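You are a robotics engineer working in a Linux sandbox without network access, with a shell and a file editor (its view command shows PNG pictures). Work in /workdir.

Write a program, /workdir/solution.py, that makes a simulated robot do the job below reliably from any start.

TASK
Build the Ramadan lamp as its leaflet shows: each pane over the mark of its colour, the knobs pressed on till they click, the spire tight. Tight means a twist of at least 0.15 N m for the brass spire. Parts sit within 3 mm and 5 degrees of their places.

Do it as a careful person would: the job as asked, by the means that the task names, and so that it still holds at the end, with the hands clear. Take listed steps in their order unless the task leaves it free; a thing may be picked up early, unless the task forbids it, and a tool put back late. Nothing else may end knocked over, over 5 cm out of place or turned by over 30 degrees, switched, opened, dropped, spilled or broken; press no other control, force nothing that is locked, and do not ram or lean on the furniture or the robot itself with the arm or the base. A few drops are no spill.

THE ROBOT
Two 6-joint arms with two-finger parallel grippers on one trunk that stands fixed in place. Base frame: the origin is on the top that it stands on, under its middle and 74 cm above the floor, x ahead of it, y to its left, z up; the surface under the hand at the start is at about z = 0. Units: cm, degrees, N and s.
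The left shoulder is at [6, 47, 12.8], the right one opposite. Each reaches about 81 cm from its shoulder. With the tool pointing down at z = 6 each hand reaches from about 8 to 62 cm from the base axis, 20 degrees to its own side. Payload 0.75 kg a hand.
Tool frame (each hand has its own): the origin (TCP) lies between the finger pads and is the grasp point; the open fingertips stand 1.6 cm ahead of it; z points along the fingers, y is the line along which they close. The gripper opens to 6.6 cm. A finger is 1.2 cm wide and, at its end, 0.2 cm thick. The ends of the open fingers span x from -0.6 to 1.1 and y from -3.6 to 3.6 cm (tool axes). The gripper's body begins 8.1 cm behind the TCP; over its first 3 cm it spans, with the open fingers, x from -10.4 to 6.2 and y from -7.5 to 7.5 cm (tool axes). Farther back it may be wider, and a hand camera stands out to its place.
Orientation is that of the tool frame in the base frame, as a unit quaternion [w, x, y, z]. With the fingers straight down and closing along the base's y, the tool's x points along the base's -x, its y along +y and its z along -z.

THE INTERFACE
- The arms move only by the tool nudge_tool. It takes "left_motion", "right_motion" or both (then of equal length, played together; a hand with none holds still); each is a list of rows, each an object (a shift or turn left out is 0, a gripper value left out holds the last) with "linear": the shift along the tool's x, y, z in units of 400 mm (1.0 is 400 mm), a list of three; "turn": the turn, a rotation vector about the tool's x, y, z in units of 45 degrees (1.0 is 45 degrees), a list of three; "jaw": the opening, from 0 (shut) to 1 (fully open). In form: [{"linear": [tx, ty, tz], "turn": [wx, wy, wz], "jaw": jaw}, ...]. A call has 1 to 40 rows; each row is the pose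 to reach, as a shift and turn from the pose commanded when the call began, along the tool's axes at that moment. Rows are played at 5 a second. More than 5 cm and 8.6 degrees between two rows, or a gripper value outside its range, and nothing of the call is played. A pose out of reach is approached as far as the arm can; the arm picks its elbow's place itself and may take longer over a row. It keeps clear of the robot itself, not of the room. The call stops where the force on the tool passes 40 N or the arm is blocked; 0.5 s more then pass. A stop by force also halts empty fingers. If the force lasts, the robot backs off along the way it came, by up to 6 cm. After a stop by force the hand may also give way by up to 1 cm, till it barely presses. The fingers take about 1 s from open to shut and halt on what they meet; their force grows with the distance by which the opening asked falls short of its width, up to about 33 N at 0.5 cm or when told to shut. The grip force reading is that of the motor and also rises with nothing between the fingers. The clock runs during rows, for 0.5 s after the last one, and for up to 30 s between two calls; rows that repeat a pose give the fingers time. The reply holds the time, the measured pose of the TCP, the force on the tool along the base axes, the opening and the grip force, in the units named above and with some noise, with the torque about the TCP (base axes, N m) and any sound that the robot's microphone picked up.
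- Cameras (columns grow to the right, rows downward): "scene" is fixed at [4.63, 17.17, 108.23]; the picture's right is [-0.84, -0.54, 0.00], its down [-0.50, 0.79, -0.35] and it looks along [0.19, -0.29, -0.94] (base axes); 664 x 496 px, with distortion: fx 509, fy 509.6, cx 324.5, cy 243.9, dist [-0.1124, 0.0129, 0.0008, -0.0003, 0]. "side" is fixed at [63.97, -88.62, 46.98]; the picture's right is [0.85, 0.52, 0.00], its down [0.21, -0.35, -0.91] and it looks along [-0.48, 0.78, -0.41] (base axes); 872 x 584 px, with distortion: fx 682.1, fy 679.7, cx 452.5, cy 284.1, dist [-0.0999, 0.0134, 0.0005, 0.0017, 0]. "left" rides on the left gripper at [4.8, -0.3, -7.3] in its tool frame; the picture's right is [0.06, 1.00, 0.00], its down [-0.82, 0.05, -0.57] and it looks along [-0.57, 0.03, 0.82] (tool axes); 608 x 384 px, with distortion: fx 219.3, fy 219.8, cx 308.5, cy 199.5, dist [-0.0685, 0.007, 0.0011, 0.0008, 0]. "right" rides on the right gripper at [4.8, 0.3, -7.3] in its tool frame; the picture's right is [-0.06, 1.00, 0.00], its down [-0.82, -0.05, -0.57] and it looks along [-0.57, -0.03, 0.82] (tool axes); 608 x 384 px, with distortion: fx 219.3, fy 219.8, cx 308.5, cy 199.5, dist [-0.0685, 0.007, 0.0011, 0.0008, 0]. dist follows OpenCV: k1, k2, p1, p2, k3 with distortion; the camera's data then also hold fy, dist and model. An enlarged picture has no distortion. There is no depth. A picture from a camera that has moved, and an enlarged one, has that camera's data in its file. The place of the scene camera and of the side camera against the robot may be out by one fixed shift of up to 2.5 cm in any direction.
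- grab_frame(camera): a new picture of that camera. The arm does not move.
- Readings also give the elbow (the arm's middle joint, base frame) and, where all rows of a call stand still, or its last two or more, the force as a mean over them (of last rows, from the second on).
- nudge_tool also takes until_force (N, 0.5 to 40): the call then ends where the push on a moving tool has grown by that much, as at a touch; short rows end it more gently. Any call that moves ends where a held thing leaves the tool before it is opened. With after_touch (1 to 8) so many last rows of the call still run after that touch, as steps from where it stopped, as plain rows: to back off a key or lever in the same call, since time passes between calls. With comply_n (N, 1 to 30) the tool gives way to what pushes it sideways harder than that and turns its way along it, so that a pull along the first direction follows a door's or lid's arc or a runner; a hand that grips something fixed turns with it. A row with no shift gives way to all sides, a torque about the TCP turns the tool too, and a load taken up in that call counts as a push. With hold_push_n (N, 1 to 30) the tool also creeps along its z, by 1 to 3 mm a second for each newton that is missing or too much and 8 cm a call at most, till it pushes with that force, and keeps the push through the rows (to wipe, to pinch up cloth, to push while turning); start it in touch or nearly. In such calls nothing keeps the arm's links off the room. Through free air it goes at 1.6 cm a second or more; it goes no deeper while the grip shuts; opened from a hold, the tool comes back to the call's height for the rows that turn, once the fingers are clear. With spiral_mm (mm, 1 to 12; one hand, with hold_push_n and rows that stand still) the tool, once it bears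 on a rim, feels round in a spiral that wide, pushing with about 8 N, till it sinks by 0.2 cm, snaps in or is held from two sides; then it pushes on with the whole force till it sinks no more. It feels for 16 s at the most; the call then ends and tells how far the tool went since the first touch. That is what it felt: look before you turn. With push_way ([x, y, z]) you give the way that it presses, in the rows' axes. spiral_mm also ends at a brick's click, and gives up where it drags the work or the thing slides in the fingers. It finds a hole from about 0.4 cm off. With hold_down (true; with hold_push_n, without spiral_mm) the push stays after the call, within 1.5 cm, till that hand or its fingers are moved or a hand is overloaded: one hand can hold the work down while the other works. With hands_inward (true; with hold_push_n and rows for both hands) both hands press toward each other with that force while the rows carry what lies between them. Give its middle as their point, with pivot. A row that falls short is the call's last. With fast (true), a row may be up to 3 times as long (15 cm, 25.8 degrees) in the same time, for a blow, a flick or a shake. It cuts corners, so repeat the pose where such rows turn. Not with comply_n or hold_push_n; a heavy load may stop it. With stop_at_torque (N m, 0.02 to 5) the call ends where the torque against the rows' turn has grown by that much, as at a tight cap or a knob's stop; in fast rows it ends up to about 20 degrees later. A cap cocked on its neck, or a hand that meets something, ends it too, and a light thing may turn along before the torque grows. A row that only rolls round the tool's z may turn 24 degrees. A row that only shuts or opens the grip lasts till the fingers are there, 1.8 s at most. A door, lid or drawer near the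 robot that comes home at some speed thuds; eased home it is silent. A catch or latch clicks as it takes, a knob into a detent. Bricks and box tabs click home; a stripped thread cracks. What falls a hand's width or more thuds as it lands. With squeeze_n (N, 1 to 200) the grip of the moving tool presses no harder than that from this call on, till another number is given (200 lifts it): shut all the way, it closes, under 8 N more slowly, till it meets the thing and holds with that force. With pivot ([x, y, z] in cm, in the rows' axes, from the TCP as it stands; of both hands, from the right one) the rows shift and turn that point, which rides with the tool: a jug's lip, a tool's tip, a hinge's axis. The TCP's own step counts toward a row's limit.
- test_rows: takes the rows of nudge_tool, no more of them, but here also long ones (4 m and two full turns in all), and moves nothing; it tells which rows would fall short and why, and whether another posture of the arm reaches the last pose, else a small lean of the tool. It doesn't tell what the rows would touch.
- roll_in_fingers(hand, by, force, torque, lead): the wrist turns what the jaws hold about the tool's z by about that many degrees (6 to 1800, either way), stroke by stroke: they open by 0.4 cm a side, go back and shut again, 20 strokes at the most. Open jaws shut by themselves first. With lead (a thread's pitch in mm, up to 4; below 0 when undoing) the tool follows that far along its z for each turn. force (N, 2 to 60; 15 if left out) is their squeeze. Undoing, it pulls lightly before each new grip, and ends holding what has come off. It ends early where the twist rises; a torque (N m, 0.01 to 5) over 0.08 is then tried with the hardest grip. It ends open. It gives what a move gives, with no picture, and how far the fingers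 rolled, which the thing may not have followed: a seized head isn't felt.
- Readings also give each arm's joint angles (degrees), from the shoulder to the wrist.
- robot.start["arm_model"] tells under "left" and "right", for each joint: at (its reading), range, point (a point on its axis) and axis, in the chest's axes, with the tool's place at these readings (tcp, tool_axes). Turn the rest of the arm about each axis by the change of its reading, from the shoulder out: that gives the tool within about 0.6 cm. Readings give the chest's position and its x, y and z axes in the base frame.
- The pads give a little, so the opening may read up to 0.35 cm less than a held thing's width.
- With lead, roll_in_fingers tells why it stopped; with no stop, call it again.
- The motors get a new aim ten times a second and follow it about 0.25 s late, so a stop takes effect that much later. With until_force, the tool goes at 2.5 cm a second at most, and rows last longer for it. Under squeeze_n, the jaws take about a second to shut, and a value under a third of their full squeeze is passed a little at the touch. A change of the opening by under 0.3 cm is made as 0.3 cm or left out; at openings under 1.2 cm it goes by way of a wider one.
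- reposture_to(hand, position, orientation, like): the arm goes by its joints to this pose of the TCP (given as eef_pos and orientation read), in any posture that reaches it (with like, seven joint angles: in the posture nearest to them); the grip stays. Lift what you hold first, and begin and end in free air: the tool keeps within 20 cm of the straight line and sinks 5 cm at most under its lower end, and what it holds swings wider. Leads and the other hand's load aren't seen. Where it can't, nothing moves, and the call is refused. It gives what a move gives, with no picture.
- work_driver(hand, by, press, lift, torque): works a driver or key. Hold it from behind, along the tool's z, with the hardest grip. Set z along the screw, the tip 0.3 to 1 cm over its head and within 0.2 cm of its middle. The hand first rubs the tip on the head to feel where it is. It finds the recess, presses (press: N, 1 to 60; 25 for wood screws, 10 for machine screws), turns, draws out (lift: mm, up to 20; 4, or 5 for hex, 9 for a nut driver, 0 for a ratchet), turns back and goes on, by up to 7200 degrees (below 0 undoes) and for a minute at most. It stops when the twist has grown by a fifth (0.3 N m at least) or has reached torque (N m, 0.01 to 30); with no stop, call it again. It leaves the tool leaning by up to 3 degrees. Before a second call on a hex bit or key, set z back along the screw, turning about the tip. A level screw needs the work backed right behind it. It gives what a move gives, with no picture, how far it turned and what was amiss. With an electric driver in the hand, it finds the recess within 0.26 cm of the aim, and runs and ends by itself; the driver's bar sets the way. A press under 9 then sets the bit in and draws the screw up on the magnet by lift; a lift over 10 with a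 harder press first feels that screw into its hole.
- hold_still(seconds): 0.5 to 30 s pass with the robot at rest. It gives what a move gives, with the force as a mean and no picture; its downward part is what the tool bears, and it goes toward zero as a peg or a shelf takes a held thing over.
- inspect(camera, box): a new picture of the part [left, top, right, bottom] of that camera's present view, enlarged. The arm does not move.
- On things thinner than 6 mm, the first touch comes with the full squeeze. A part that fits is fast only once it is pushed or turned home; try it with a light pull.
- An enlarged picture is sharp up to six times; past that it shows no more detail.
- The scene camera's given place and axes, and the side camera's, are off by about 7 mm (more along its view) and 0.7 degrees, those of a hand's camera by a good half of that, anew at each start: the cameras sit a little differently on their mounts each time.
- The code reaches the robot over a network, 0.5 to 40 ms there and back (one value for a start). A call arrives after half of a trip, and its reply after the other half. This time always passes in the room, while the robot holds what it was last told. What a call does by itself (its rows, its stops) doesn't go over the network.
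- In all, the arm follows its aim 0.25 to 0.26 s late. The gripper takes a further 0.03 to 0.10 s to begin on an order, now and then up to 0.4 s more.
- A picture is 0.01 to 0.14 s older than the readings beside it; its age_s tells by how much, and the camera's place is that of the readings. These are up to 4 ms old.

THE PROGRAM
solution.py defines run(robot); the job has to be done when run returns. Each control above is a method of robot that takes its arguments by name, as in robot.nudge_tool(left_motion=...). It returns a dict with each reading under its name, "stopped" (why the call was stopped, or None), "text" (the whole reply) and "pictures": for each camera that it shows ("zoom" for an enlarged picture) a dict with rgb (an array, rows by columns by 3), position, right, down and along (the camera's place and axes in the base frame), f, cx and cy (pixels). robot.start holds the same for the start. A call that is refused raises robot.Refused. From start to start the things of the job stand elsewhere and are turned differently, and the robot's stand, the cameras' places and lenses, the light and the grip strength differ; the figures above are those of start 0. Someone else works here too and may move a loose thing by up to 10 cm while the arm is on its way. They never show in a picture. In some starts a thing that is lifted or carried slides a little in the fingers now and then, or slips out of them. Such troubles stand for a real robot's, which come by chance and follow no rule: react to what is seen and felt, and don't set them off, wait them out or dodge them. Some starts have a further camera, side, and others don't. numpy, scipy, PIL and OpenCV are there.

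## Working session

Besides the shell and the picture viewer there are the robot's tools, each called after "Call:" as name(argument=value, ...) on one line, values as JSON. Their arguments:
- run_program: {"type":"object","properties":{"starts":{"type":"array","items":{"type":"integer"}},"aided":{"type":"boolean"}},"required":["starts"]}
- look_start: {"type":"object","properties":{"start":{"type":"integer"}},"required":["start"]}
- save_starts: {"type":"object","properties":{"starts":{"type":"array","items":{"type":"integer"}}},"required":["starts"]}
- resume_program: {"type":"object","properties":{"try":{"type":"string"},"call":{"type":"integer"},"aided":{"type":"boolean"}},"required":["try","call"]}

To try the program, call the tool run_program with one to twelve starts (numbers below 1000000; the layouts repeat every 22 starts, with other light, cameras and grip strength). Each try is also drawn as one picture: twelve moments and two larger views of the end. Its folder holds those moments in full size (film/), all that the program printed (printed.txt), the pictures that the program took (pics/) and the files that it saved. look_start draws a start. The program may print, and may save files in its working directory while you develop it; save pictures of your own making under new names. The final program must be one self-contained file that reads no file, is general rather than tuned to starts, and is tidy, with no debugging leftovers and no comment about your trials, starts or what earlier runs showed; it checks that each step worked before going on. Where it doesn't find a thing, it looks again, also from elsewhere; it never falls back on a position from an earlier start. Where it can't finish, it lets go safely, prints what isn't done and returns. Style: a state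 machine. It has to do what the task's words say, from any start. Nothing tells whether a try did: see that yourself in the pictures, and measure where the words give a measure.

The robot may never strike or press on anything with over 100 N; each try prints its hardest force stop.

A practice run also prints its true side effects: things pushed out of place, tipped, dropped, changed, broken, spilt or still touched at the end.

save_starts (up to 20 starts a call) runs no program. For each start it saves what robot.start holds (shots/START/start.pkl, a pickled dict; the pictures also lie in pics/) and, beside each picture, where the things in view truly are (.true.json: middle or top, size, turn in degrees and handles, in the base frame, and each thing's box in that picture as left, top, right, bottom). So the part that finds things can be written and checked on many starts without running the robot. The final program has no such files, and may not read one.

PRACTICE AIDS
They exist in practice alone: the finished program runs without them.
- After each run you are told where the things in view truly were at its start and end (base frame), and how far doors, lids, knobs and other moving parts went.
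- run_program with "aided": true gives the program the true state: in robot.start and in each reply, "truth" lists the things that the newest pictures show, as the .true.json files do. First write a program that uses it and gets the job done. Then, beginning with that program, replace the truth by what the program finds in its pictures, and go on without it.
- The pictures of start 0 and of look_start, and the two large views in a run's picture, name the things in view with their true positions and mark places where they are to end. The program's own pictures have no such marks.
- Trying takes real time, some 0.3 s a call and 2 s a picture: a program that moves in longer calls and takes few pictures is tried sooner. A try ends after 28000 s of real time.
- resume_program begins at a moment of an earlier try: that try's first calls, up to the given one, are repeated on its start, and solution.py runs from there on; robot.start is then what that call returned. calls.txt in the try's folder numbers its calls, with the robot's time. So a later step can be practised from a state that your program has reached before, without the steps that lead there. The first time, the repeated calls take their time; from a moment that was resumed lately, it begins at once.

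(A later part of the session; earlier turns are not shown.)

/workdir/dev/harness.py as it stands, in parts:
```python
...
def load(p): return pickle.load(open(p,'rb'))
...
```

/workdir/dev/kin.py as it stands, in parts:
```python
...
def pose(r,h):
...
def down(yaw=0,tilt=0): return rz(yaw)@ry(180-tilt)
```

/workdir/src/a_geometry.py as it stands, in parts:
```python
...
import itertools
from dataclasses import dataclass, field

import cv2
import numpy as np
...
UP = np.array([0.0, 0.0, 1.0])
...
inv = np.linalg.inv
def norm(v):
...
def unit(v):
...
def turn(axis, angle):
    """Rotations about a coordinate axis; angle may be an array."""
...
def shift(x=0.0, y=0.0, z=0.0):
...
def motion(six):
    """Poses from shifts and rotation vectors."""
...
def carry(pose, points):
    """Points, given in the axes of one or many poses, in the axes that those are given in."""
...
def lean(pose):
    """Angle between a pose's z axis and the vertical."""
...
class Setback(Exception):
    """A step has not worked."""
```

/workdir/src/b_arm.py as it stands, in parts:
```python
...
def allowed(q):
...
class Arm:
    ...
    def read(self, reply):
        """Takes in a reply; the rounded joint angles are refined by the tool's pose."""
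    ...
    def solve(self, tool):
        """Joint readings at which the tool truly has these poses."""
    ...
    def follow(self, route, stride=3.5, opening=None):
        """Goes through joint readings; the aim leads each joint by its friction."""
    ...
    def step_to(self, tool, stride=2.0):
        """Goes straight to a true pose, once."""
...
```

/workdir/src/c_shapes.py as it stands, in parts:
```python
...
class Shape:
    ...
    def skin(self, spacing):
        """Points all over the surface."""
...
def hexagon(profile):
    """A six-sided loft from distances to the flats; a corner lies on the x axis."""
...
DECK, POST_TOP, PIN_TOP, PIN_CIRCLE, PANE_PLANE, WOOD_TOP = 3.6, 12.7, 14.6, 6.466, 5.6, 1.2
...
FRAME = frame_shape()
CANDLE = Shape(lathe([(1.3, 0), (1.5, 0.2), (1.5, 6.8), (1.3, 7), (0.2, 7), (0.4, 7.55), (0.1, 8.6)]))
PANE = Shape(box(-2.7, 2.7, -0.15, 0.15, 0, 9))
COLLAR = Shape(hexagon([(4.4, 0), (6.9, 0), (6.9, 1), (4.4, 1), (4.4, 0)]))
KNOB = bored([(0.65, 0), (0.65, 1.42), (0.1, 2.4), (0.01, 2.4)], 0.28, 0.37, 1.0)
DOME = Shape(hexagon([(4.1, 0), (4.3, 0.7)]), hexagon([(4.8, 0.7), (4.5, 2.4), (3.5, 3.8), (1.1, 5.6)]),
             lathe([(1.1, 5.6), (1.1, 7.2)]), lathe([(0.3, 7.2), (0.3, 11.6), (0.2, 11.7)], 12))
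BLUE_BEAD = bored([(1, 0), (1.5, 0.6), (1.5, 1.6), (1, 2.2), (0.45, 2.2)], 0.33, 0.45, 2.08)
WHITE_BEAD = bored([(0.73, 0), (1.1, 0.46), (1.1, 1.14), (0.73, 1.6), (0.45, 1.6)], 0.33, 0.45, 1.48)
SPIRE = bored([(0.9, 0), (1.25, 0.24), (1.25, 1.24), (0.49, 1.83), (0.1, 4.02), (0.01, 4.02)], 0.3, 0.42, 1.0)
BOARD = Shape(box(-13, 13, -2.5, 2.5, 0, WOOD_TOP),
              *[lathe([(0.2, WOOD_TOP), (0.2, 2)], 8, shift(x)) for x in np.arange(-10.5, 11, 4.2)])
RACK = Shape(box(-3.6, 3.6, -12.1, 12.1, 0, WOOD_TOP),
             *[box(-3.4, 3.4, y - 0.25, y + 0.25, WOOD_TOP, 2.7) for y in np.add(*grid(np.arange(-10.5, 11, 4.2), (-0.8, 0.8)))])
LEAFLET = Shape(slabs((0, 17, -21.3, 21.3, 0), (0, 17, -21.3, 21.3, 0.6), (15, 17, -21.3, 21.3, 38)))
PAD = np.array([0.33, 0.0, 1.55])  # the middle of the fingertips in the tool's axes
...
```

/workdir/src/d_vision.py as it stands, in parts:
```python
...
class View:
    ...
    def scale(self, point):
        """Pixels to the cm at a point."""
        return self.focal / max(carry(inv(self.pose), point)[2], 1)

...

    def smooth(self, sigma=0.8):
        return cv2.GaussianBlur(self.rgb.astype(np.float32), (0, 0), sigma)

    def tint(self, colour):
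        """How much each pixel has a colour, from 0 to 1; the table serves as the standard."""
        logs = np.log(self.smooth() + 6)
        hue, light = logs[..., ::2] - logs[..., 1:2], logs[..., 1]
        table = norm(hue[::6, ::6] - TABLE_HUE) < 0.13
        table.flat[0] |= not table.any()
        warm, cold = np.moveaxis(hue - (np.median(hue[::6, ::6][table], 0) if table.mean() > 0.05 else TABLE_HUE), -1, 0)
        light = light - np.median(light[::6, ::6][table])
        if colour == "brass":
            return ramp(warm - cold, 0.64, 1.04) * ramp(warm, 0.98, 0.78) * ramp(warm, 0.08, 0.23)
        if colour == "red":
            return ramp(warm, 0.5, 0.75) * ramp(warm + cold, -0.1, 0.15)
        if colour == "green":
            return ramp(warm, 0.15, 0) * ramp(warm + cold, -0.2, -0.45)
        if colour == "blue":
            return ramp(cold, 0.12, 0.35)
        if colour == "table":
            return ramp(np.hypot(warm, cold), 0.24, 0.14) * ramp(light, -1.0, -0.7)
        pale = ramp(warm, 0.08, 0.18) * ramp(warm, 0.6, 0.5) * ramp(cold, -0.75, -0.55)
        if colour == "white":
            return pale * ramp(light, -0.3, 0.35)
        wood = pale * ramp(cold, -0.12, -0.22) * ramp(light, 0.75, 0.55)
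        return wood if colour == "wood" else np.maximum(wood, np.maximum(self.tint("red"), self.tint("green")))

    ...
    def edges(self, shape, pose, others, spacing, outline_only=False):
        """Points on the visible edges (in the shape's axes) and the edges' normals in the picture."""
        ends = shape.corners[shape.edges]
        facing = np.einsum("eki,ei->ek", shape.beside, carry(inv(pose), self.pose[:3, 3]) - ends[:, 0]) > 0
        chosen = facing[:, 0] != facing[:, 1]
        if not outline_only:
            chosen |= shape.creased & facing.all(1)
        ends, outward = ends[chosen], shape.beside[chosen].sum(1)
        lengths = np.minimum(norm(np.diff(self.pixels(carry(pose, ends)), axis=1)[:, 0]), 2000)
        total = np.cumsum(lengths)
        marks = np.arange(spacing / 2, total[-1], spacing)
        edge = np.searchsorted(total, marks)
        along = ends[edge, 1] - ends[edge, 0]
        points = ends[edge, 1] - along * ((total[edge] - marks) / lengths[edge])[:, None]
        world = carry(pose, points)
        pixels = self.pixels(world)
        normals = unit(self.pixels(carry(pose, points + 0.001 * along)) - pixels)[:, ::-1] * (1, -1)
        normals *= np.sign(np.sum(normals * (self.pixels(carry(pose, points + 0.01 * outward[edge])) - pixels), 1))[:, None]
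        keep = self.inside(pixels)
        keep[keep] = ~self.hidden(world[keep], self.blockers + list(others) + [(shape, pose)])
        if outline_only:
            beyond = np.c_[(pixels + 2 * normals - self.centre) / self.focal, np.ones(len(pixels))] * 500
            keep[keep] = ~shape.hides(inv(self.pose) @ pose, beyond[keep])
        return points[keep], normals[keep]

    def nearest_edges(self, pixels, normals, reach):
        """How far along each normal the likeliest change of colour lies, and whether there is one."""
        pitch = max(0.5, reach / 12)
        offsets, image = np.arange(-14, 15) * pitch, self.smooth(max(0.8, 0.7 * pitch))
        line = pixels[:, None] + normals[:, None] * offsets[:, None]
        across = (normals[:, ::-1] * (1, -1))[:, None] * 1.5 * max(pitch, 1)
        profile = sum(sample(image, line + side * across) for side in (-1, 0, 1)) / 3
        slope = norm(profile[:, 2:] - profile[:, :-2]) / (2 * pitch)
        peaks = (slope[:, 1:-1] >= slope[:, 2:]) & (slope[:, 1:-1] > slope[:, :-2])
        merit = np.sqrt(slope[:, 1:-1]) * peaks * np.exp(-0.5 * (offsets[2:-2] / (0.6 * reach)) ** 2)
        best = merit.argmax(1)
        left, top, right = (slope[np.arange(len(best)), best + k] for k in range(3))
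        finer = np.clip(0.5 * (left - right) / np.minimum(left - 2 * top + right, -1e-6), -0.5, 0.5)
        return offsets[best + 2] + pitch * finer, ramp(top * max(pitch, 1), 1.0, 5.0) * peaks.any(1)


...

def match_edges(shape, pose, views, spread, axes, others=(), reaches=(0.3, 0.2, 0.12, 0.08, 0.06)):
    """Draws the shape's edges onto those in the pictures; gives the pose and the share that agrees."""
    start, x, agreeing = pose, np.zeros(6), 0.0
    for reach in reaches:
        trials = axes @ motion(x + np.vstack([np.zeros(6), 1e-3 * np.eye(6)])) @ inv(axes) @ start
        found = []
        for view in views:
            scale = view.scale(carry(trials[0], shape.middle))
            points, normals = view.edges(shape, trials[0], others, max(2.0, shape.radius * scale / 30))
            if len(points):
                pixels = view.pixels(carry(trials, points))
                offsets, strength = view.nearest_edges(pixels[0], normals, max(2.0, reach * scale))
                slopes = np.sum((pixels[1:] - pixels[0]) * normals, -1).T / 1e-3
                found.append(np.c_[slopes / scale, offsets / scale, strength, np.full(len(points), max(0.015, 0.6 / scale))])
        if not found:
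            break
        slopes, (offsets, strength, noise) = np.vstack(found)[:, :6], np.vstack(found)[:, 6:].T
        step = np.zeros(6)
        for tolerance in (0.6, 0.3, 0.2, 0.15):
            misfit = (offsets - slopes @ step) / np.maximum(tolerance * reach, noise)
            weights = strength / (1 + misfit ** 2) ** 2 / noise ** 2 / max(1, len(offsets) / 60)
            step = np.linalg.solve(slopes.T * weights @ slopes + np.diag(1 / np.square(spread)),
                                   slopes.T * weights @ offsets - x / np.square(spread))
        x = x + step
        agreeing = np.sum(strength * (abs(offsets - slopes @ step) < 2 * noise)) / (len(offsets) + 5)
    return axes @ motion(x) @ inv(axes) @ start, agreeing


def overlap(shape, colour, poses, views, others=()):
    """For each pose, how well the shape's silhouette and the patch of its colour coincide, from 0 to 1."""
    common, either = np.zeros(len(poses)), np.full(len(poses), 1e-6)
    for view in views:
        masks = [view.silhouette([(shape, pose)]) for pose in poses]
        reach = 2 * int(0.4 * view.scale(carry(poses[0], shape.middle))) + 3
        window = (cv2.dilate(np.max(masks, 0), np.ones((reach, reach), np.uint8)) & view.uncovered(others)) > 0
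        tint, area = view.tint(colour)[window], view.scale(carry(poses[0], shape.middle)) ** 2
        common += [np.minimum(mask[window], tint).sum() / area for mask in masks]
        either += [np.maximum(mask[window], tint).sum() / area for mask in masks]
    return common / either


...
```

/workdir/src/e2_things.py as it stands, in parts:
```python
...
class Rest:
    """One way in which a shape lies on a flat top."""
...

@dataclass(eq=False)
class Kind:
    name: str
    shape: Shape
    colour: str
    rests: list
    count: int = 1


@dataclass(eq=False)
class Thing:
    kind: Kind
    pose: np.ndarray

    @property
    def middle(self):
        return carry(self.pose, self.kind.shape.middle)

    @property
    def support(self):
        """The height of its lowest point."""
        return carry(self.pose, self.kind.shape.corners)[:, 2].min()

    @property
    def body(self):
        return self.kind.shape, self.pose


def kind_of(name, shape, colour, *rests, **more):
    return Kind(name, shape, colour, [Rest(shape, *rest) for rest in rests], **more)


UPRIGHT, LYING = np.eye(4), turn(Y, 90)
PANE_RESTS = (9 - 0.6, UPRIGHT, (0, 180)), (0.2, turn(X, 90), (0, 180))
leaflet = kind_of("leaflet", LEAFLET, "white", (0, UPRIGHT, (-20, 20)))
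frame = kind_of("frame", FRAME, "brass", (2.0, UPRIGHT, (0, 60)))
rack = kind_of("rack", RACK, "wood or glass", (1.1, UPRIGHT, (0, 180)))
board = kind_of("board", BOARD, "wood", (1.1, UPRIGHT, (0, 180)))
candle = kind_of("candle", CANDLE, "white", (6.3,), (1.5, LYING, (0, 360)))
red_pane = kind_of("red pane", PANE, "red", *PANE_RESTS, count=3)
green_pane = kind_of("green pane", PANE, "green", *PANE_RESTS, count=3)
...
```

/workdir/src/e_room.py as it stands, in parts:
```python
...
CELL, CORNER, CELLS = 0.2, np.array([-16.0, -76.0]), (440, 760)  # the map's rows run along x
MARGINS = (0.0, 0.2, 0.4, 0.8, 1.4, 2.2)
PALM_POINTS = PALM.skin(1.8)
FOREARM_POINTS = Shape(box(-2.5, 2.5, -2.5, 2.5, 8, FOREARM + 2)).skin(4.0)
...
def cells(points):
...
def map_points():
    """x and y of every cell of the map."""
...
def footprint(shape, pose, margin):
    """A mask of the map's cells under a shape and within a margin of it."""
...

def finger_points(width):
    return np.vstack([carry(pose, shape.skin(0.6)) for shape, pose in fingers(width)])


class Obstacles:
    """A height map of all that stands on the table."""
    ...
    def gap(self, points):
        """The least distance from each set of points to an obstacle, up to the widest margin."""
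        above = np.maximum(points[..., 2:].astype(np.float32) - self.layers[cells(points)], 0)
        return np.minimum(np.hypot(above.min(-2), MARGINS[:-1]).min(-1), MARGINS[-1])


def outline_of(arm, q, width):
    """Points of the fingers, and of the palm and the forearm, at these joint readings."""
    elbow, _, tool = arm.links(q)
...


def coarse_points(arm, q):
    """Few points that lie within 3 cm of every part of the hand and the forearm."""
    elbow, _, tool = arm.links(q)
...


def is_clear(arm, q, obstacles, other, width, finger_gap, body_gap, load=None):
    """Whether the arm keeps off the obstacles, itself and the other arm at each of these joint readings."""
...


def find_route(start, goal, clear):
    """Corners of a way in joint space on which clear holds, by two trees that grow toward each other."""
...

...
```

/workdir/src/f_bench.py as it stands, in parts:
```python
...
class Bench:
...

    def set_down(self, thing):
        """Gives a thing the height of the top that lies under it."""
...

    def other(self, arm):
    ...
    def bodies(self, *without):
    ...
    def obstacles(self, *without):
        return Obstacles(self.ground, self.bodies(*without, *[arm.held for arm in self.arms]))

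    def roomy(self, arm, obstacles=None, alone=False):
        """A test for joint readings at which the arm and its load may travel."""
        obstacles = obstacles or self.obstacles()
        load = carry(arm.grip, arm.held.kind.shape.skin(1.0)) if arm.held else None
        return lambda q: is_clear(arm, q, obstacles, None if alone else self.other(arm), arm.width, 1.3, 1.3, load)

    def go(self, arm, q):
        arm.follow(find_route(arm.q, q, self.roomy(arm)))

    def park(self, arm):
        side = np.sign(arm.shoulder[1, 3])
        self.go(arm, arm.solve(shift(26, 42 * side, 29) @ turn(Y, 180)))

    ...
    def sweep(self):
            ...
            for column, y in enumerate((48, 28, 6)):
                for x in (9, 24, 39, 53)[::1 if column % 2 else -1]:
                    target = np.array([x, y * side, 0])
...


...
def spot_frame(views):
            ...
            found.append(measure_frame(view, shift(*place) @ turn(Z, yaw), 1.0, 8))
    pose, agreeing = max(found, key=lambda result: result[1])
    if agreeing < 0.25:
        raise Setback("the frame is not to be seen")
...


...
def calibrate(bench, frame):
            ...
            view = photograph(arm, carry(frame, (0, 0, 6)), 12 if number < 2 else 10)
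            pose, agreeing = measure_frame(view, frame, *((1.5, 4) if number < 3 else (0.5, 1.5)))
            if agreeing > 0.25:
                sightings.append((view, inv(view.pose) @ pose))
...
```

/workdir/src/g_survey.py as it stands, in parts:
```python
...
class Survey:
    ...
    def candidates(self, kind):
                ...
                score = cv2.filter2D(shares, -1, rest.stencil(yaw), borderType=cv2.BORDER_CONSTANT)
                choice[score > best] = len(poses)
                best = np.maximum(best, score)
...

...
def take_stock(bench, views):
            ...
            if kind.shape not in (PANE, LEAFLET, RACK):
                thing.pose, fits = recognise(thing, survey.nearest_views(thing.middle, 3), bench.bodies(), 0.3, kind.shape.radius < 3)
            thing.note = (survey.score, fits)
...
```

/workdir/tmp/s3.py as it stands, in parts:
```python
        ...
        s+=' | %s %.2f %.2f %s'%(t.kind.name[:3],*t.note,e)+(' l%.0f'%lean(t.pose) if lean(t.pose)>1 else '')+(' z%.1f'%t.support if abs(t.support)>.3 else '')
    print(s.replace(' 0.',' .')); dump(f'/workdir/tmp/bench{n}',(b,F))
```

View /workdir/tmp/a.png

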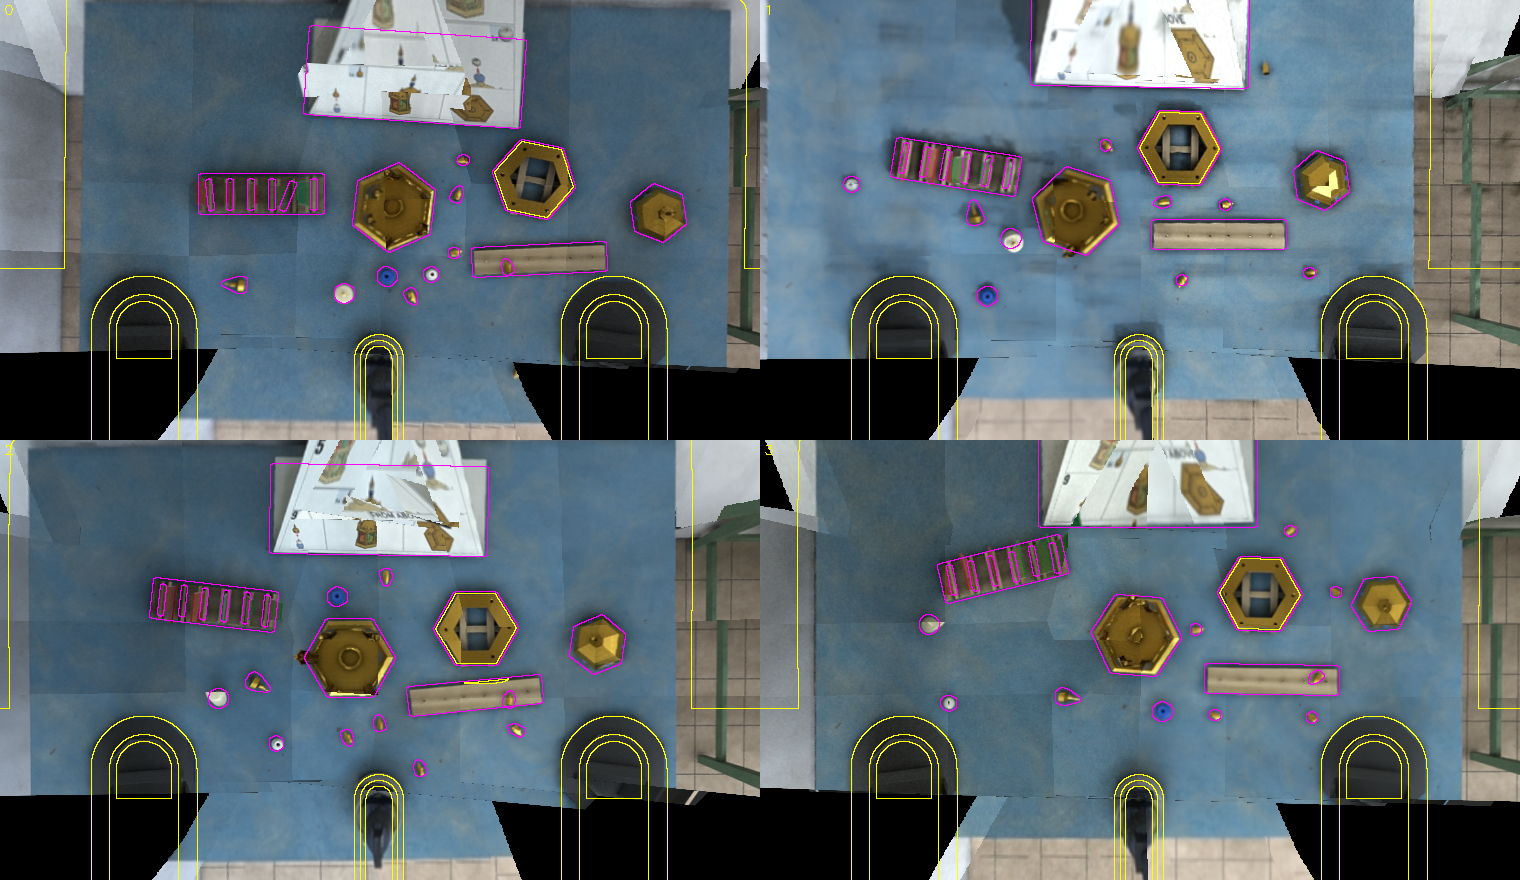

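```bash
cd /workdir
python - <<'E'
p='src/d_vision.py'; s=open(p).read()
a=s.index('def match_edges('); b=s.index('def overlap(')
s=s[:a]+'''@dataclass
class Sighting:
    """A shape in a view. The doubts with the listed numbers move it, the first one first."""
    view: View
    shape: Shape
    pose: np.ndarray
    others: list
    doubts: tuple = (0,)
    agreeing: float = 0.0  # the share of its edges that the picture bears out
    points: int = 0


def match_together(sightings, doubts, reaches=(0.3, 0.2, 0.12, 0.08, 0.06)):
    """Draws the shapes' edges onto those in the pictures. For each doubt (axes, spread) it gives the motion found."""
    axes, spread = np.array([d[0] for d in doubts]), np.concatenate([d[1] for d in doubts])
    x = np.zeros(len(spread))
    for reach in reaches:
        moves = axes @ motion((x + np.vstack([0 * x, 1e-3 * np.eye(len(x))])).reshape(len(x) + 1, -1, 6)) @ inv(axes)
        found = [np.zeros((0, len(x) + 5))]
        for number, sighting in enumerate(sightings):
            view, trials = sighting.view, sighting.pose
            for doubt in sighting.doubts:
                trials = moves[:, doubt] @ trials
            scale = view.scale(carry(trials[0], sighting.shape.middle))
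            spacing = np.clip(sighting.shape.radius * scale / 30, 2, 8)
            points, normals = view.edges(sighting.shape, trials[0], sighting.others, spacing)
            if len(points):
                world = carry(trials, points)
                pixels, scale = view.pixels(world), view.scale(world[0])
                offsets, strength = view.nearest_edges(pixels[0], normals, max(2.0, reach * np.median(scale)))
                slopes = np.sum((pixels[1:] - pixels[0]) * normals, -1) / 1e-3
                columns = [*slopes / scale, offsets / scale, strength, np.maximum(0.015, 0.6 / scale), max(1, len(points) / 50), number]
                found.append(np.transpose(np.broadcast_arrays(*columns)))
        slopes, (offsets, strength, noise, crowding, owner) = np.vstack(found)[:, :len(x)], np.vstack(found)[:, len(x):].T
        step = np.zeros(len(x))
        for tolerance in (0.6, 0.3, 0.2, 0.15):
            misfit = (offsets - slopes @ step) / np.maximum(tolerance * reach, noise)
            weights = strength / (1 + misfit ** 2) ** 2 / noise ** 2 / crowding
            step = np.linalg.solve(slopes.T * weights @ slopes + np.diag(spread ** -2.0), slopes.T * weights @ offsets - x / spread ** 2)
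        x = x + step
    for number, sighting in enumerate(sightings):
        sighting.points = np.sum(owner == number)
        sighting.agreeing = np.sum((strength * (abs(offsets - slopes @ step) < 2 * noise))[owner == number]) / (sighting.points + 5)
    return axes @ motion(x.reshape(-1, 6)) @ inv(axes)


def agreeing(sightings):
    return sum(s.agreeing * s.points for s in sightings) / max(1, sum(s.points for s in sightings))


def match_edges(shape, pose, views, spread, axes, others=(), **options):
    """The same for one shape; gives its pose and the share of its edges that the pictures bear out."""
    sightings = [Sighting(view, shape, pose, others) for view in views]
    return match_together(sightings, [(axes, spread)], **options)[0] @ pose, agreeing(sightings)


'''+s[b:]
s=s.replace('return self.focal / max(carry(inv(self.pose), point)[2], 1)','return self.focal / np.maximum(carry(inv(self.pose), point)[..., 2], 1)')
s=s.replace('''        lengths = np.minimum(norm(np.diff(self.pixels(carry(pose, ends)), axis=1)[:, 0]), 2000)
        total = np.cumsum(lengths)
        marks = np.arange(spacing / 2, total[-1], spacing)
''','''        tips = self.pixels(carry(pose, ends))
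        astray = np.any((tips.max(1) < 0) | (tips.min(1) > self.size), 1)
        lengths = np.minimum(norm(tips[:, 1] - tips[:, 0]), 2000) * ~astray
        total = np.cumsum(lengths)
        marks = np.arange(spacing / 2, lengths.sum(), spacing)
''')
s=s.replace('''    def smooth(self, sigma=0.8):''','''    @lru_cache(12)
    def smooth(self, sigma=0.8):''').replace('''    def tint(self, colour):''','''    @lru_cache(12)
    def tint(self, colour):''')
s=s.replace("self.smooth(max(0.8, 0.7 * pitch))","self.smooth(max(0.8, round(0.7 * pitch, 1)))")
open(p,'w').write(s)
p='src/a_geometry.py'; s=open(p).read()
s=s.replace('from dataclasses import dataclass, field\n','from dataclasses import dataclass\nfrom functools import lru_cache\n')
open(p,'w').write(s)
p='src/f_bench.py'; s=open(p).read()
s=s.replace('pose, agreeing = max(found','pose, share = max(found').replace('    if agreeing < 0.25:','    if share < 0.25:').replace('pose, agreeing = measure_frame','pose, share = measure_frame').replace('if agreeing > 0.25','if share > 0.25')
s=s.replace('for x in (9, 24, 39, 53)[','for x in (3, 20, 37, 54)[column == 0:][')
a=s.index('    def go(self'); b=s.index('    def park(')
s=s[:a]+'''    def back_out(self, arm):
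        """Raises the hand, straight up if it can, till it has room to travel."""
        roomy, tool = self.roomy(arm, alone=True), arm.tool
        homeward = unit((arm.shoulder - tool)[:3, 3] * (1, 1, 0))
        for way in (UP, unit(UP - tool[:3, 2]), unit(UP + homeward), homeward):
            poses = shift(*np.outer(way, np.arange(0, 24, 0.7))) @ tool
            q = arm.solve(poses)
            good = roomy(q) & np.logical_and.accumulate(np.isfinite(q).all(1))
            if good[0]:
                return
            if good.any():
                return arm.step_to(poses[good.argmax()])

    def go(self, arm, q):
        self.back_out(arm)
        arm.follow(find_route(arm.q, q, self.roomy(arm)))

'''+s[b:]
s=s.replace('''        self.go(arm, arm.solve(shift(26, 42 * side, 29) @ turn(Y, 180)))''','''        q = arm.solve(shift(26, 42 * side, 29) @ turn(Y, 180))
        if abs(q - arm.q).max() > 5:
            self.go(arm, q)''')
s=s.replace('''        return lambda q: is_clear(arm, q, obstacles, None if alone else self.other(arm), arm.width, 1.3, 1.3, load)''',
'''        return lambda q: is_clear(arm, q, obstacles, None if alone else self.other(arm), load)''')
s=s.replace('''    def roomy(self, arm, obstacles=None, alone=False):''','''    def roomy(self, arm, alone=False):''').replace('obstacles = obstacles or self.obstacles()','obstacles = self.obstacles()')
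s=s.replace('''        return Obstacles(self.ground, self.bodies(*without, *[arm.held for arm in self.arms]))''','''        return Obstacles(self.ground, self.bodies(*without, self.left.held, self.right.held))''')
open(p,'w').write(s)

p='src/e_room.py'; s=open(p).read()
a=s.index('def outline_of('); b=s.index('def coarse_points(')
s=s[:a]+s[b:]
a=s.index('def is_clear('); b=s.index('def find_route(')
s=s[:a]+'''def gaps(arm, q, obstacles, width):
    """At each of these joint readings, the room round the fingers and round the rest of the arm."""
    tips, body = [np.zeros(0)], [np.zeros(0)]
    for first in range(0, len(q), 200):
        elbow, _, tool = arm.links(q[first:first + 200])
        palm = carry(inv(elbow) @ tool, PALM_POINTS)
        folded = np.any((norm(palm[..., :2]) < 4.2) & (palm[..., 2] < FOREARM - 7.5), -1)
        points = np.concatenate([carry(tool, PALM_POINTS), carry(elbow, FOREARM_POINTS)], -2)
        body.append(np.minimum(obstacles.gap(points), points[..., 2].min(-1)) * ~folded)
        tips.append(obstacles.gap(carry(tool, finger_points(round(width, 1)))))
    return np.concatenate(tips), np.concatenate(body)


def is_clear(arm, q, obstacles, other, load):
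    """At each of these joint readings, whether the arm and its load have room to travel."""
    q = np.atleast_2d(q)
    clear = allowed(q)
    q = q[clear]
    tool = arm.links(q)[2]
    good = (np.minimum(*gaps(arm, q, obstacles, arm.width)) >= ROOM) & (carry(tool, PAD)[:, 2] >= 3.5)
    if load is not None:
        points = carry(tool, load)
        good &= (obstacles.gap(points) >= ROOM) & (points[..., 2].min(-1) >= 3)
    if other is not None:
        good &= apart(arm, q, other) > 9
    clear[clear] = good
    return clear


def apart(arm, q, other):
    return norm(coarse_points(arm, q)[:, :, None] - coarse_points(other, other.q)).min((1, 2), initial=99)


'''+s[b:]
s=s.replace('def finger_points(width):','@lru_cache\ndef finger_points(width):')
s=s.replace('MARGINS = (0.0, 0.2, 0.4, 0.8, 1.4, 2.2)','MARGINS = (0.0, 0.2, 0.4, 0.8, 1.4, 2.2)\nROOM = 1.3  # kept round a travelling arm')
s=s.replace('above.min(-2), MARGINS[:-1])','above.min(-2, initial=99), MARGINS[:-1])')
open(p,'w').write(s)

p='src/e2_things.py'; s=open(p).read()
a=s.index('@dataclass(eq=False)\nclass Kind')
s=s[:a]+'''@dataclass(eq=False)
class Grip:
    pose: np.ndarray  # of the tool in the part's axes
    width: float
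    opening: float
    cost: float
    final: bool  # whether the part may be fitted in this grip


def grips(point, depth, width, tilts, axes=(np.eye(4),), plays=(1.3, 0.6), cost=0.0, final=180):
    """Grips that close along the y of the axes and lean about it, the fingertips reaching depth past the point."""
    return [Grip(shift(*point) @ base @ turn(Y, 180 + tilt) @ shift(-PAD[0], 0, depth - PAD[2]), width, width + play,
                 cost + (play < 1), abs(tilt) <= final) for base in axes for tilt in tilts for play in plays]


def fan(widest, step):
    return np.arange(-widest, widest + 1, step)


@dataclass(eq=False)
class Kind:
    name: str
    shape: Shape
    colour: str
    rests: list
    twins: np.ndarray = None  # the turns that leave it as it was
    grips: list = None
    count: int = 1


@dataclass(eq=False)
class Thing:
    kind: Kind
    pose: np.ndarray

    @property
    def middle(self):
        return carry(self.pose, self.kind.shape.middle)

    @property
    def support(self):
        """The height of its lowest point."""
        return carry(self.pose, self.kind.shape.corners)[:, 2].min()

    @property
    def body(self):
        return self.kind.shape, self.pose


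def kind_of(name, shape, colour, rests, *more, **options):
    return Kind(name, shape, colour, [Rest(shape, *rest) for rest in rests], *more, **options)


UPRIGHT, LYING = np.eye(4), turn(Y, 90)
ROUND, SIXFOLD, TWOFOLD = (turn(Z, np.arange(0, 360, step)) for step in (15, 60, 180))
PANE_RESTS = [(8.4, UPRIGHT, (0, 180)), (0.2, turn(X, 90), (0, 180))]
PANE_GRIPS = grips((0, 0, 7.9), 1.0, 0.3, fan(30, 10), plays=[1.8])

leaflet = kind_of("leaflet", LEAFLET, "white", [(0, UPRIGHT, (-20, 20))])
frame = kind_of("frame", FRAME, "brass", [(2.0, UPRIGHT, (0, 60))])
rack = kind_of("rack", RACK, "wood or glass", [(1.1, UPRIGHT, (0, 180))])
board = kind_of("board", BOARD, "wood", [(1.1, UPRIGHT, (0, 180))])
candle = kind_of("candle", CANDLE, "white", [(6.3,), (1.5, LYING, (0, 360))], ROUND,
                 grips((0, 0, 6), 0.9, 3, fan(75, 15)))
red_pane = kind_of("red pane", PANE, "red", PANE_RESTS, TWOFOLD, PANE_GRIPS, count=3)
green_pane = kind_of("green pane", PANE, "green", PANE_RESTS, TWOFOLD, PANE_GRIPS, count=3)
collar = kind_of("collar", COLLAR, "brass", [(0.5, UPRIGHT, (0, 60))], SIXFOLD,
                 grips((0, 5.65, 0.55), 0.35, 2.5, fan(20, 10), TWOFOLD))
knob = kind_of("knob", KNOB, "brass", [(0.65, LYING, (0, 360)), (1.1,)], ROUND,
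               grips((0, 0, 0.85), 0.38, 1.3, fan(120, 15))
               + grips((0, 0, 1.2), 0.42, 2.4, [0], turn(X, [90, -90]), cost=2, final=-1), count=6)
dome = kind_of("dome", DOME, "brass", [(2.0, UPRIGHT, (0, 60)), (4.5, turn(Y, 114.6) @ turn(Z, 30), (0, 360))], SIXFOLD,
               grips((0, 0, 6.45), 0.6, 2.2, fan(70, 10), turn(Z, [0, 15, 30, 45]), plays=[1.5]))
blue_bead = kind_of("blue bead", BLUE_BEAD, "blue", [(1.1,), (1.5, LYING, (0, 360))], ROUND,
                    grips((0, 0, 1.1), 0.55, 3, fan(90, 15)))
white_bead = kind_of("white bead", WHITE_BEAD, "white", [(0.8,), (1.1, LYING, (0, 360))], ROUND,
                     grips((0, 0, 0.8), 0.42, 2.2, fan(90, 15)))
spire = kind_of("spire", SPIRE, "brass", [(1.25, LYING, (0, 360)), (1.1, turn(Y, 112.5), (0, 360)), (1.0,)], ROUND,
                grips((0, 0, 0.76), 0.48, 2.5, [0, *np.outer([1, -1], [18, 34, 38, 52, 56, 72, 90, 112]).ravel()], final=0))
FITTINGS = leaflet, board, rack
KINDS = leaflet, frame, collar, dome, board, rack, red_pane, green_pane, candle, spire, blue_bead, white_bead, knob


@dataclass(eq=False)
class Seat:
    """The place of a part on the part that guides it."""
    kind: Kind
    base: Kind
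    place: np.ndarray
    entry: float  # how far above its place the part meets its guide
    thing: Thing = None  # the part that sits there


def seats_of_lamp(pane_kinds):
    """The leaflet's steps in their order; within a step the order is free."""
    return [[Seat(candle, frame, shift(z=DECK), 1.26)],
            [Seat(kind, frame, side @ shift(0, PANE_PLANE, DECK), POST_TOP - DECK) for kind, side in zip(pane_kinds, SIXFOLD)],
            [Seat(collar, frame, shift(z=POST_TOP), PIN_TOP - POST_TOP)],
            [Seat(knob, frame, corner @ shift(PIN_CIRCLE, 0, POST_TOP + 1), 0.9) for corner in SIXFOLD],
            [Seat(dome, collar, shift(z=0.3), 0.7)],
            [Seat(blue_bead, dome, shift(z=7.2), 4.5)],
            [Seat(white_bead, dome, shift(z=9.4), 2.3)],
            [Seat(spire, dome, shift(z=11), 0.7)]]
'''
open(p,'w').write(s)
p='src/g_survey.py'; s=open(p).read()
s=s.replace(''', 0.3, kind.shape.radius < 3)''',''', 0.3)''')
s=s.replace('''                choice[score > best] = len(poses)''','''                score *= 1 if rest is kind.rests[0] else 0.88
                choice[score > best] = len(poses)''')
open(p,'w').write(s)
E
cat > src/h_plan.py <<'E'
from g_survey import *

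# -------------------------------------------------------------------------------- choosing grips

HOVER = 0.7  # the gap between a part and its guide while it is lined up
LOOK = 4.5  # how far from a grip the hand stops for a last look
HOP = 5.0  # the cost of putting a part down and gripping it anew


def away(tool):
    """The direction from which the open hand comes to a grip."""
    return unit(UP - tool[..., :3, 2])


def lift_needed(thing, pose, obstacles):
    """How far a part has to be lifted from a pose to have room to travel."""
    lifts = np.arange(1, 22, 0.5)
    points = carry(shift(z=lifts) @ pose, thing.kind.shape.skin(1.0))
    return lifts[np.argmax((obstacles.gap(points) >= ROOM) & (points[..., 2].min(-1) >= 3))] + 0.3


def grip_costs(arm, kind, poses, lifts, obstacles, final=False):
    """The cost of each grip on a part at each of these poses, in each of the part's twin turns."""
    tools = poses[:, None, None] @ kind.twins @ np.array([grip.pose for grip in kind.grips])[:, None]
    costs = np.full(tools.shape[:3], np.inf)
    sound = (abs(tools[..., 2, 1]) < 0.12) & (tools[..., 2, 2] < 0.05) & (carry(tools, PAD)[..., 2] > 0)
    for number, grip in enumerate(kind.grips):
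        which, twin = np.nonzero(sound[:, number] & (grip.final or not final))
        tool = tools[which, number, twin]
        stations = [tool, shift(*away(tool).T * LOOK) @ tool, shift(z=np.asarray(lifts)[which]) @ tool]
        q = arm.solve(np.array(stations))
        keep = np.flatnonzero(allowed(q).all(0) & np.all(np.ptp(q, axis=0) < 60, -1))
        tips, body = gaps(arm, q[0, keep], obstacles, grip.opening)
        tips, body, keep = (values[(tips >= 0.05) & (body >= 0.8)] for values in (tips, body, keep))
        free = np.minimum(*gaps(arm, q[1, keep], obstacles, grip.opening)) >= 0.5
        margin = np.minimum(q[:, keep] - LOWEST, HIGHEST - q[:, keep]).min((0, 2), initial=99)
        cost = (grip.cost + ((180 - lean(tool[keep])) / 50) ** 2 + 3 * np.maximum(0.3 - tips, 0) + 0.7 * (MARGINS[-1] - body)
                + np.maximum(1 - margin / 15, 0) ** 2 + abs(q[0, keep, 5]) / 500)
        costs[which[keep[free]], number, twin[keep[free]]] = cost[free]
    return costs


def free_spots(bench, thing, avoid=None):
    """Places on the table with the most room, at which a thing may be put down."""
    free = bench.table & (bench.ground == 0)
    for body in bench.bodies(thing):
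        free &= ~footprint(*body, 0)
    room = cv2.distanceTransform((free if avoid is None else free & ~avoid).astype(np.uint8), cv2.DIST_L2, 5) * CELL
    points = map_points()
    reach = np.min([norm(points - arm.shoulder[:2, 3]) for arm in bench.arms], 0)
    merit = np.where((room > thing.kind.shape.radius + 1.2) & (reach < 52) & (points[..., 0] > 4), np.minimum(room, 12), -99)
    merit -= 0.12 * abs(points[..., 1])
    spots = []
    while merit.max() > -50 and len(spots) < 14:
        spots.append(points[np.unravel_index(merit.argmax(), CELLS)])
        merit[norm(points - spots[-1]) < 9] = -99
    return spots


@dataclass
class Move:
    """One grip on a thing: it is taken at one of its twin poses and let go at another pose."""
    arm: Arm
    thing: Thing
    grip: Grip
    twin: np.ndarray
    goal: np.ndarray
    seat: Seat  # None when it goes onto the table


def plan(bench, thing, seats=(), avoid=None, shunned=()):
    """The first move on the cheapest way to one of the seats or, with none given, to a spot off the mask avoid."""
    kind, obstacles = thing.kind, bench.obstacles(thing)

    def costs_at(poses, final=False):
        lifts = [lift_needed(thing, pose, obstacles) for pose in poses]
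        return np.array([grip_costs(arm, kind, np.array(poses), lifts, obstacles, final) for arm in bench.arms]).swapaxes(0, 1)

    def links(here, there):
        return (here.min(-1)[:, None] + there.min(-1)).min((2, 3))

    goals, start = [bench.pose_of(seat) for seat in seats], costs_at([thing.pose])
    for arm, grip in shunned:
        start[0, bench.arms.index(arm), kind.grips.index(grip)] += 2
    if not np.isfinite(start).any():
        raise Setback(f"there is no room to grip the {kind.name}")
    ends = costs_at(goals, True) if seats else start[:0]
    onward = np.zeros(len(seats))
    if links(start, ends).min(initial=np.inf) > HOP + 4:
        rests = [rest for rest in kind.rests if rest is kind.rests[0] or lean(rest.pose) < 1]
        stops = [shift(*spot) @ turn(Z, yaw) @ rest.pose for spot in free_spots(bench, thing, avoid)
                 for rest in rests for yaw in rest.few_yaws if kind.shape is not PANE]
        if stops:
            costs = costs_at(stops)
            further = HOP + (links(costs, ends).min(1) if seats else np.zeros(len(stops)))
            further = np.minimum(further, HOP + (links(costs, costs) + further).min(1))
            goals, ends, onward = goals + stops, np.concatenate([ends, costs]), np.concatenate([onward, further])
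    totals = start.min(-1) + ends.min(-1) + onward[:, None, None]
    if not np.isfinite(totals).any():
        raise Setback(f"there is no way to bring the {kind.name} to its place")
    goal, arm, grip = np.unravel_index(totals.argmin(), totals.shape)
    plan.cost = totals.min()
    return Move(bench.arms[arm], thing, kind.grips[grip], kind.twins[start[0, arm, grip].argmin()],
                goals[goal] @ kind.twins[ends[goal, arm, grip].argmin()], seats[goal] if goal < len(seats) else None)


# -------------------------------------------------------------------------- a site for the frame

POST_GRIPS = [shift(6.32, 0, 11.2) @ turn(Z, side) @ turn(Y, 180) @ shift(-PAD[0]) for side in (90, -90)]


def trail(pose, bearing, length):
    """The poses of the frame as the post on its x axis is pulled along a straight line, for each cm."""
    steps = np.arange(length + 1)
    lag = 2 * np.degrees(np.arctan(np.tan(np.radians(bearing) / 2) * np.exp(-steps / PIN_CIRCLE)))
    return pose @ shift(PIN_CIRCLE) @ turn(Z, bearing) @ shift(steps) @ turn(Z, -lag) @ shift(-PIN_CIRCLE)


def site_faults(bench, places):
    """By how many cm places of the frame are too far from the arm that fetches the panes, and from the other arm."""
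    panes = np.mean([thing.middle for thing in bench.things if thing.kind.shape in (PANE, RACK)] or [UP], 0)
    near, far = sorted((arm.shoulder[:2, 3] for arm in bench.arms), key=lambda shoulder: norm(shoulder - panes[:2]))
    return (np.maximum(norm(places - near) - 44.5, 0) + 0.5 * np.maximum(norm(places - far) - 56, 0)
            + np.maximum(14 - places[..., 0], 0))


def plan_pull(bench):
    """How best to draw the frame within reach: (arm, grip, its poses, the loose things in the way), or None."""
    lamp = bench.the(frame)
    if site_faults(bench, lamp.pose[:2, 3]) < 1.5:
        return None
    loose = [thing for thing in bench.things if thing.kind in (candle, knob, spire, blue_bead, white_bead)]
    fixed = ~bench.table | (bench.ground > 0)
    for body in bench.bodies(lamp, *loose):
        fixed |= footprint(*body, 0)
    room = cv2.distanceTransform((~fixed).astype(np.uint8), cv2.DIST_L2, 5) * CELL
    rim = hexagon([(7.4, 0)])[0]
    rim = np.vstack([rim, (rim + np.roll(rim, 1, 0)) / 2])
    obstacles, options = bench.obstacles(lamp), []
    for corner, bearing in itertools.product(SIXFOLD, fan(60, 10)):
        poses = trail(lamp.pose @ corner, bearing, 30)
        spare = room[cells(carry(poses, rim))].min(1)
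        local = np.array([carry(inv(poses), thing.middle)[:, :2] for thing in loose]).reshape(-1, len(poses), 2)
        distance = (local @ SIXFOLD[:, :2, 1].T).max(-1) - 7.4 - np.reshape([min(t.kind.shape.radius, 2) for t in loose], (-1, 1))
        hit = np.logical_or.accumulate(distance < np.minimum(0.8, distance[:, :1] - 0.1), 1)
        cost = (site_faults(bench, poses[:, :2, 3]) + 1.2 * hit.sum(0) + 0.4 * np.sum((distance < 3) & ~hit, 0)
                + 0.04 * np.arange(len(poses)) + abs(bearing) / 60 + 0.3 * np.maximum(2.5 - spare, 0))
        cost[np.logical_or.accumulate(spare < min(1.0, spare[0] - 0.2))] = np.inf
        for arm, grip in itertools.product(bench.arms, POST_GRIPS):
            q = arm.solve(np.array([poses @ grip, shift(z=7) @ poses @ grip]))
            good = allowed(q).all(0) & (abs(np.diff(q[0, :, 5], prepend=q[0, 0, 5])) < 40) & np.isfinite(cost)
            good[good] = np.minimum(*gaps(arm, q[0, good], obstacles, 3)) > 0.7
            last = np.where(np.logical_and.accumulate(good), cost, np.inf).argmin()
            if last > 1:
                options.append((cost[last], arm, grip, poses[:last + 1], [t for t, h in zip(loose, hit[:, last]) if h]))
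    best = min(options, key=lambda option: option[0], default=None)
    if best and site_faults(bench, best[3][-1, :2, 3]) < site_faults(bench, lamp.pose[:2, 3]) - 0.7:
        return best[1:]
E
python - <<'E'
p='/workdir/src/f_bench.py'; s=open(p).read()
s=s.replace('''    def set_down(''','''    def the(self, kind):
        return next(thing for thing in self.things if thing.kind is kind)

    def pose_of(self, seat):
        return self.the(seat.base).pose @ seat.place

    def set_down(''')
open(p,'w').write(s)
E
cat > tmp/p1.py <<'E'
from s2 import *
from h_plan import *
def stock(n):
    b,F=load(f'/workdir/tmp/bench{n}.pkl'); K={k.name:k for k in KINDS}
    for t in b.things: t.kind=K[t.kind.name]
    return b
def show(m): return '%s %s%.0f>%.0f%s c%.1f'%(m.thing.kind.name[:3],m.arm.side[0],180-lean(m.thing.pose@m.twin@m.grip.pose),180-lean(m.goal@m.grip.pose),'' if m.seat else ' @(%.0f,%.0f)'%tuple(m.goal[:2,3]),plan.cost)
if __name__=='__main__':
  for n in map(int,sys.argv[1:]):
    b=stock(n); t0=time.time(); L=b.the(frame); out=['== %d'%n,'%s f%.1f'%(L.pose[:2,3].round(),site_faults(b,L.pose[:2,3]))]
    try:
      for _ in range(8):
        r=plan_pull(b)
        if not r: break
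        arm,g,poses,hit=r
        if hit:
            m=plan(b,hit[0],avoid=np.any([footprint(FRAME,p,3) for p in poses[::2]],0)); hit[0].pose=m.goal; out.append(show(m))
        else: L.pose=poses[-1]; out.append('PULL %s %d %s f%.1f'%(arm.side,len(poses),L.pose[:2,3].round(),site_faults(b,L.pose[:2,3])))
      for step in seats_of_lamp([red_pane,green_pane]*3):
        for _ in range(20):
            open_=[s for s in step if not s.thing]
            if not open_: break
            c=[t for t in b.things if t.kind is open_[0].kind and t not in [s.thing for s in step]]
            if not c: out.append('none'); break
            m=plan(b,c[0],[s for s in open_ if s.kind is c[0].kind]); out.append(show(m)); m.thing.pose=m.goal
            if m.seat: m.seat.thing=m.thing
    except Setback as e: out.append('FAIL '+str(e))
    print(' | '.join(out),'%.0fs'%(time.time()-t0),flush=True)
E
cd tmp; sed -i 's/print(s.replace/print(s[:40].replace/' s3.py; (python s3.py 0 1 2 3 4 5 > o1.txt 2>&1 &) ; python s3.py 6 7 8 9 10 11 > o2.txt 2>&1; sleep 6; cat o1.txt o2.txt; python p1.py 0 5
```

```text
== 0 24s lacks [] | spi .60 .63  l90 |
== 1 19s lacks [] | spi .59 .63  l90 |
== 2 20s lacks [] | spi .61 .65  l90 |
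== 3 19s lacks [] | spi .65 .70  l90 |
== 4 20s lacks [] | spi .62 .62  l90 |
== 5 19s lacks [] | spi .62 .64  l90 |
== 6 24s lacks ['knob'] | spi .61 .65 
== 7 20s lacks [] | spi .61 .65  l90 |
== 8 19s lacks [] | spi .58 .63  l90 |
== 9 19s lacks [] | spi .57 .58  l90 |
== 10 19s lacks ['knob'] | spi .58 .59
== 11 18s lacks [] | spi .59 .62  l90 
== 0 | [30.  0.] f8.0 | kno r0>0 @(57,-37) c5.1 | PULL left 11 [23.  6.] f0.0 | can l15>15 c0.2 | red l0>0 c0.1 | gre l0>0 c0.1 | gre l0>0 c0.1 | gre l10>10 c0.5 | red l0>0 c0.2 | red l0>0 c0.2 | col r0>0 c0.4 | kno r0>0 @(56,-50) c11.5 | kno r45>45 c2.2 | kno r15>15 @(56,-50) c7.5 | kno r45>45 c2.2 | kno r30>60 c2.3 | kno l30>60 c2.1 | kno r15>15 c0.2 | kno r0>0 @(58,-36) c7.4 | kno r45>45 c2.3 | dom r20>20 c0.4 | blu l0>0 c0.1 | whi l15>15 c0.6 | spi l22>22 @(52,43) c13.9 | spi l52>38 @(11,23) c8.1 | spi l0>0 c0.3 26s
== 5 | [27. 10.] f2.4 | PULL left 5 [25.  6.] f0.7 | can l0>0 c0.0 | red l0>0 c0.0 | red l0>0 c0.1 | red l10>10 c0.2 | gre l0>0 c0.0 | gre l0>0 c0.1 | gre l10>10 c0.4 | col r0>0 c0.5 | kno l0>0 c0.0 | FAIL there is no room to grip the knob 2s
```

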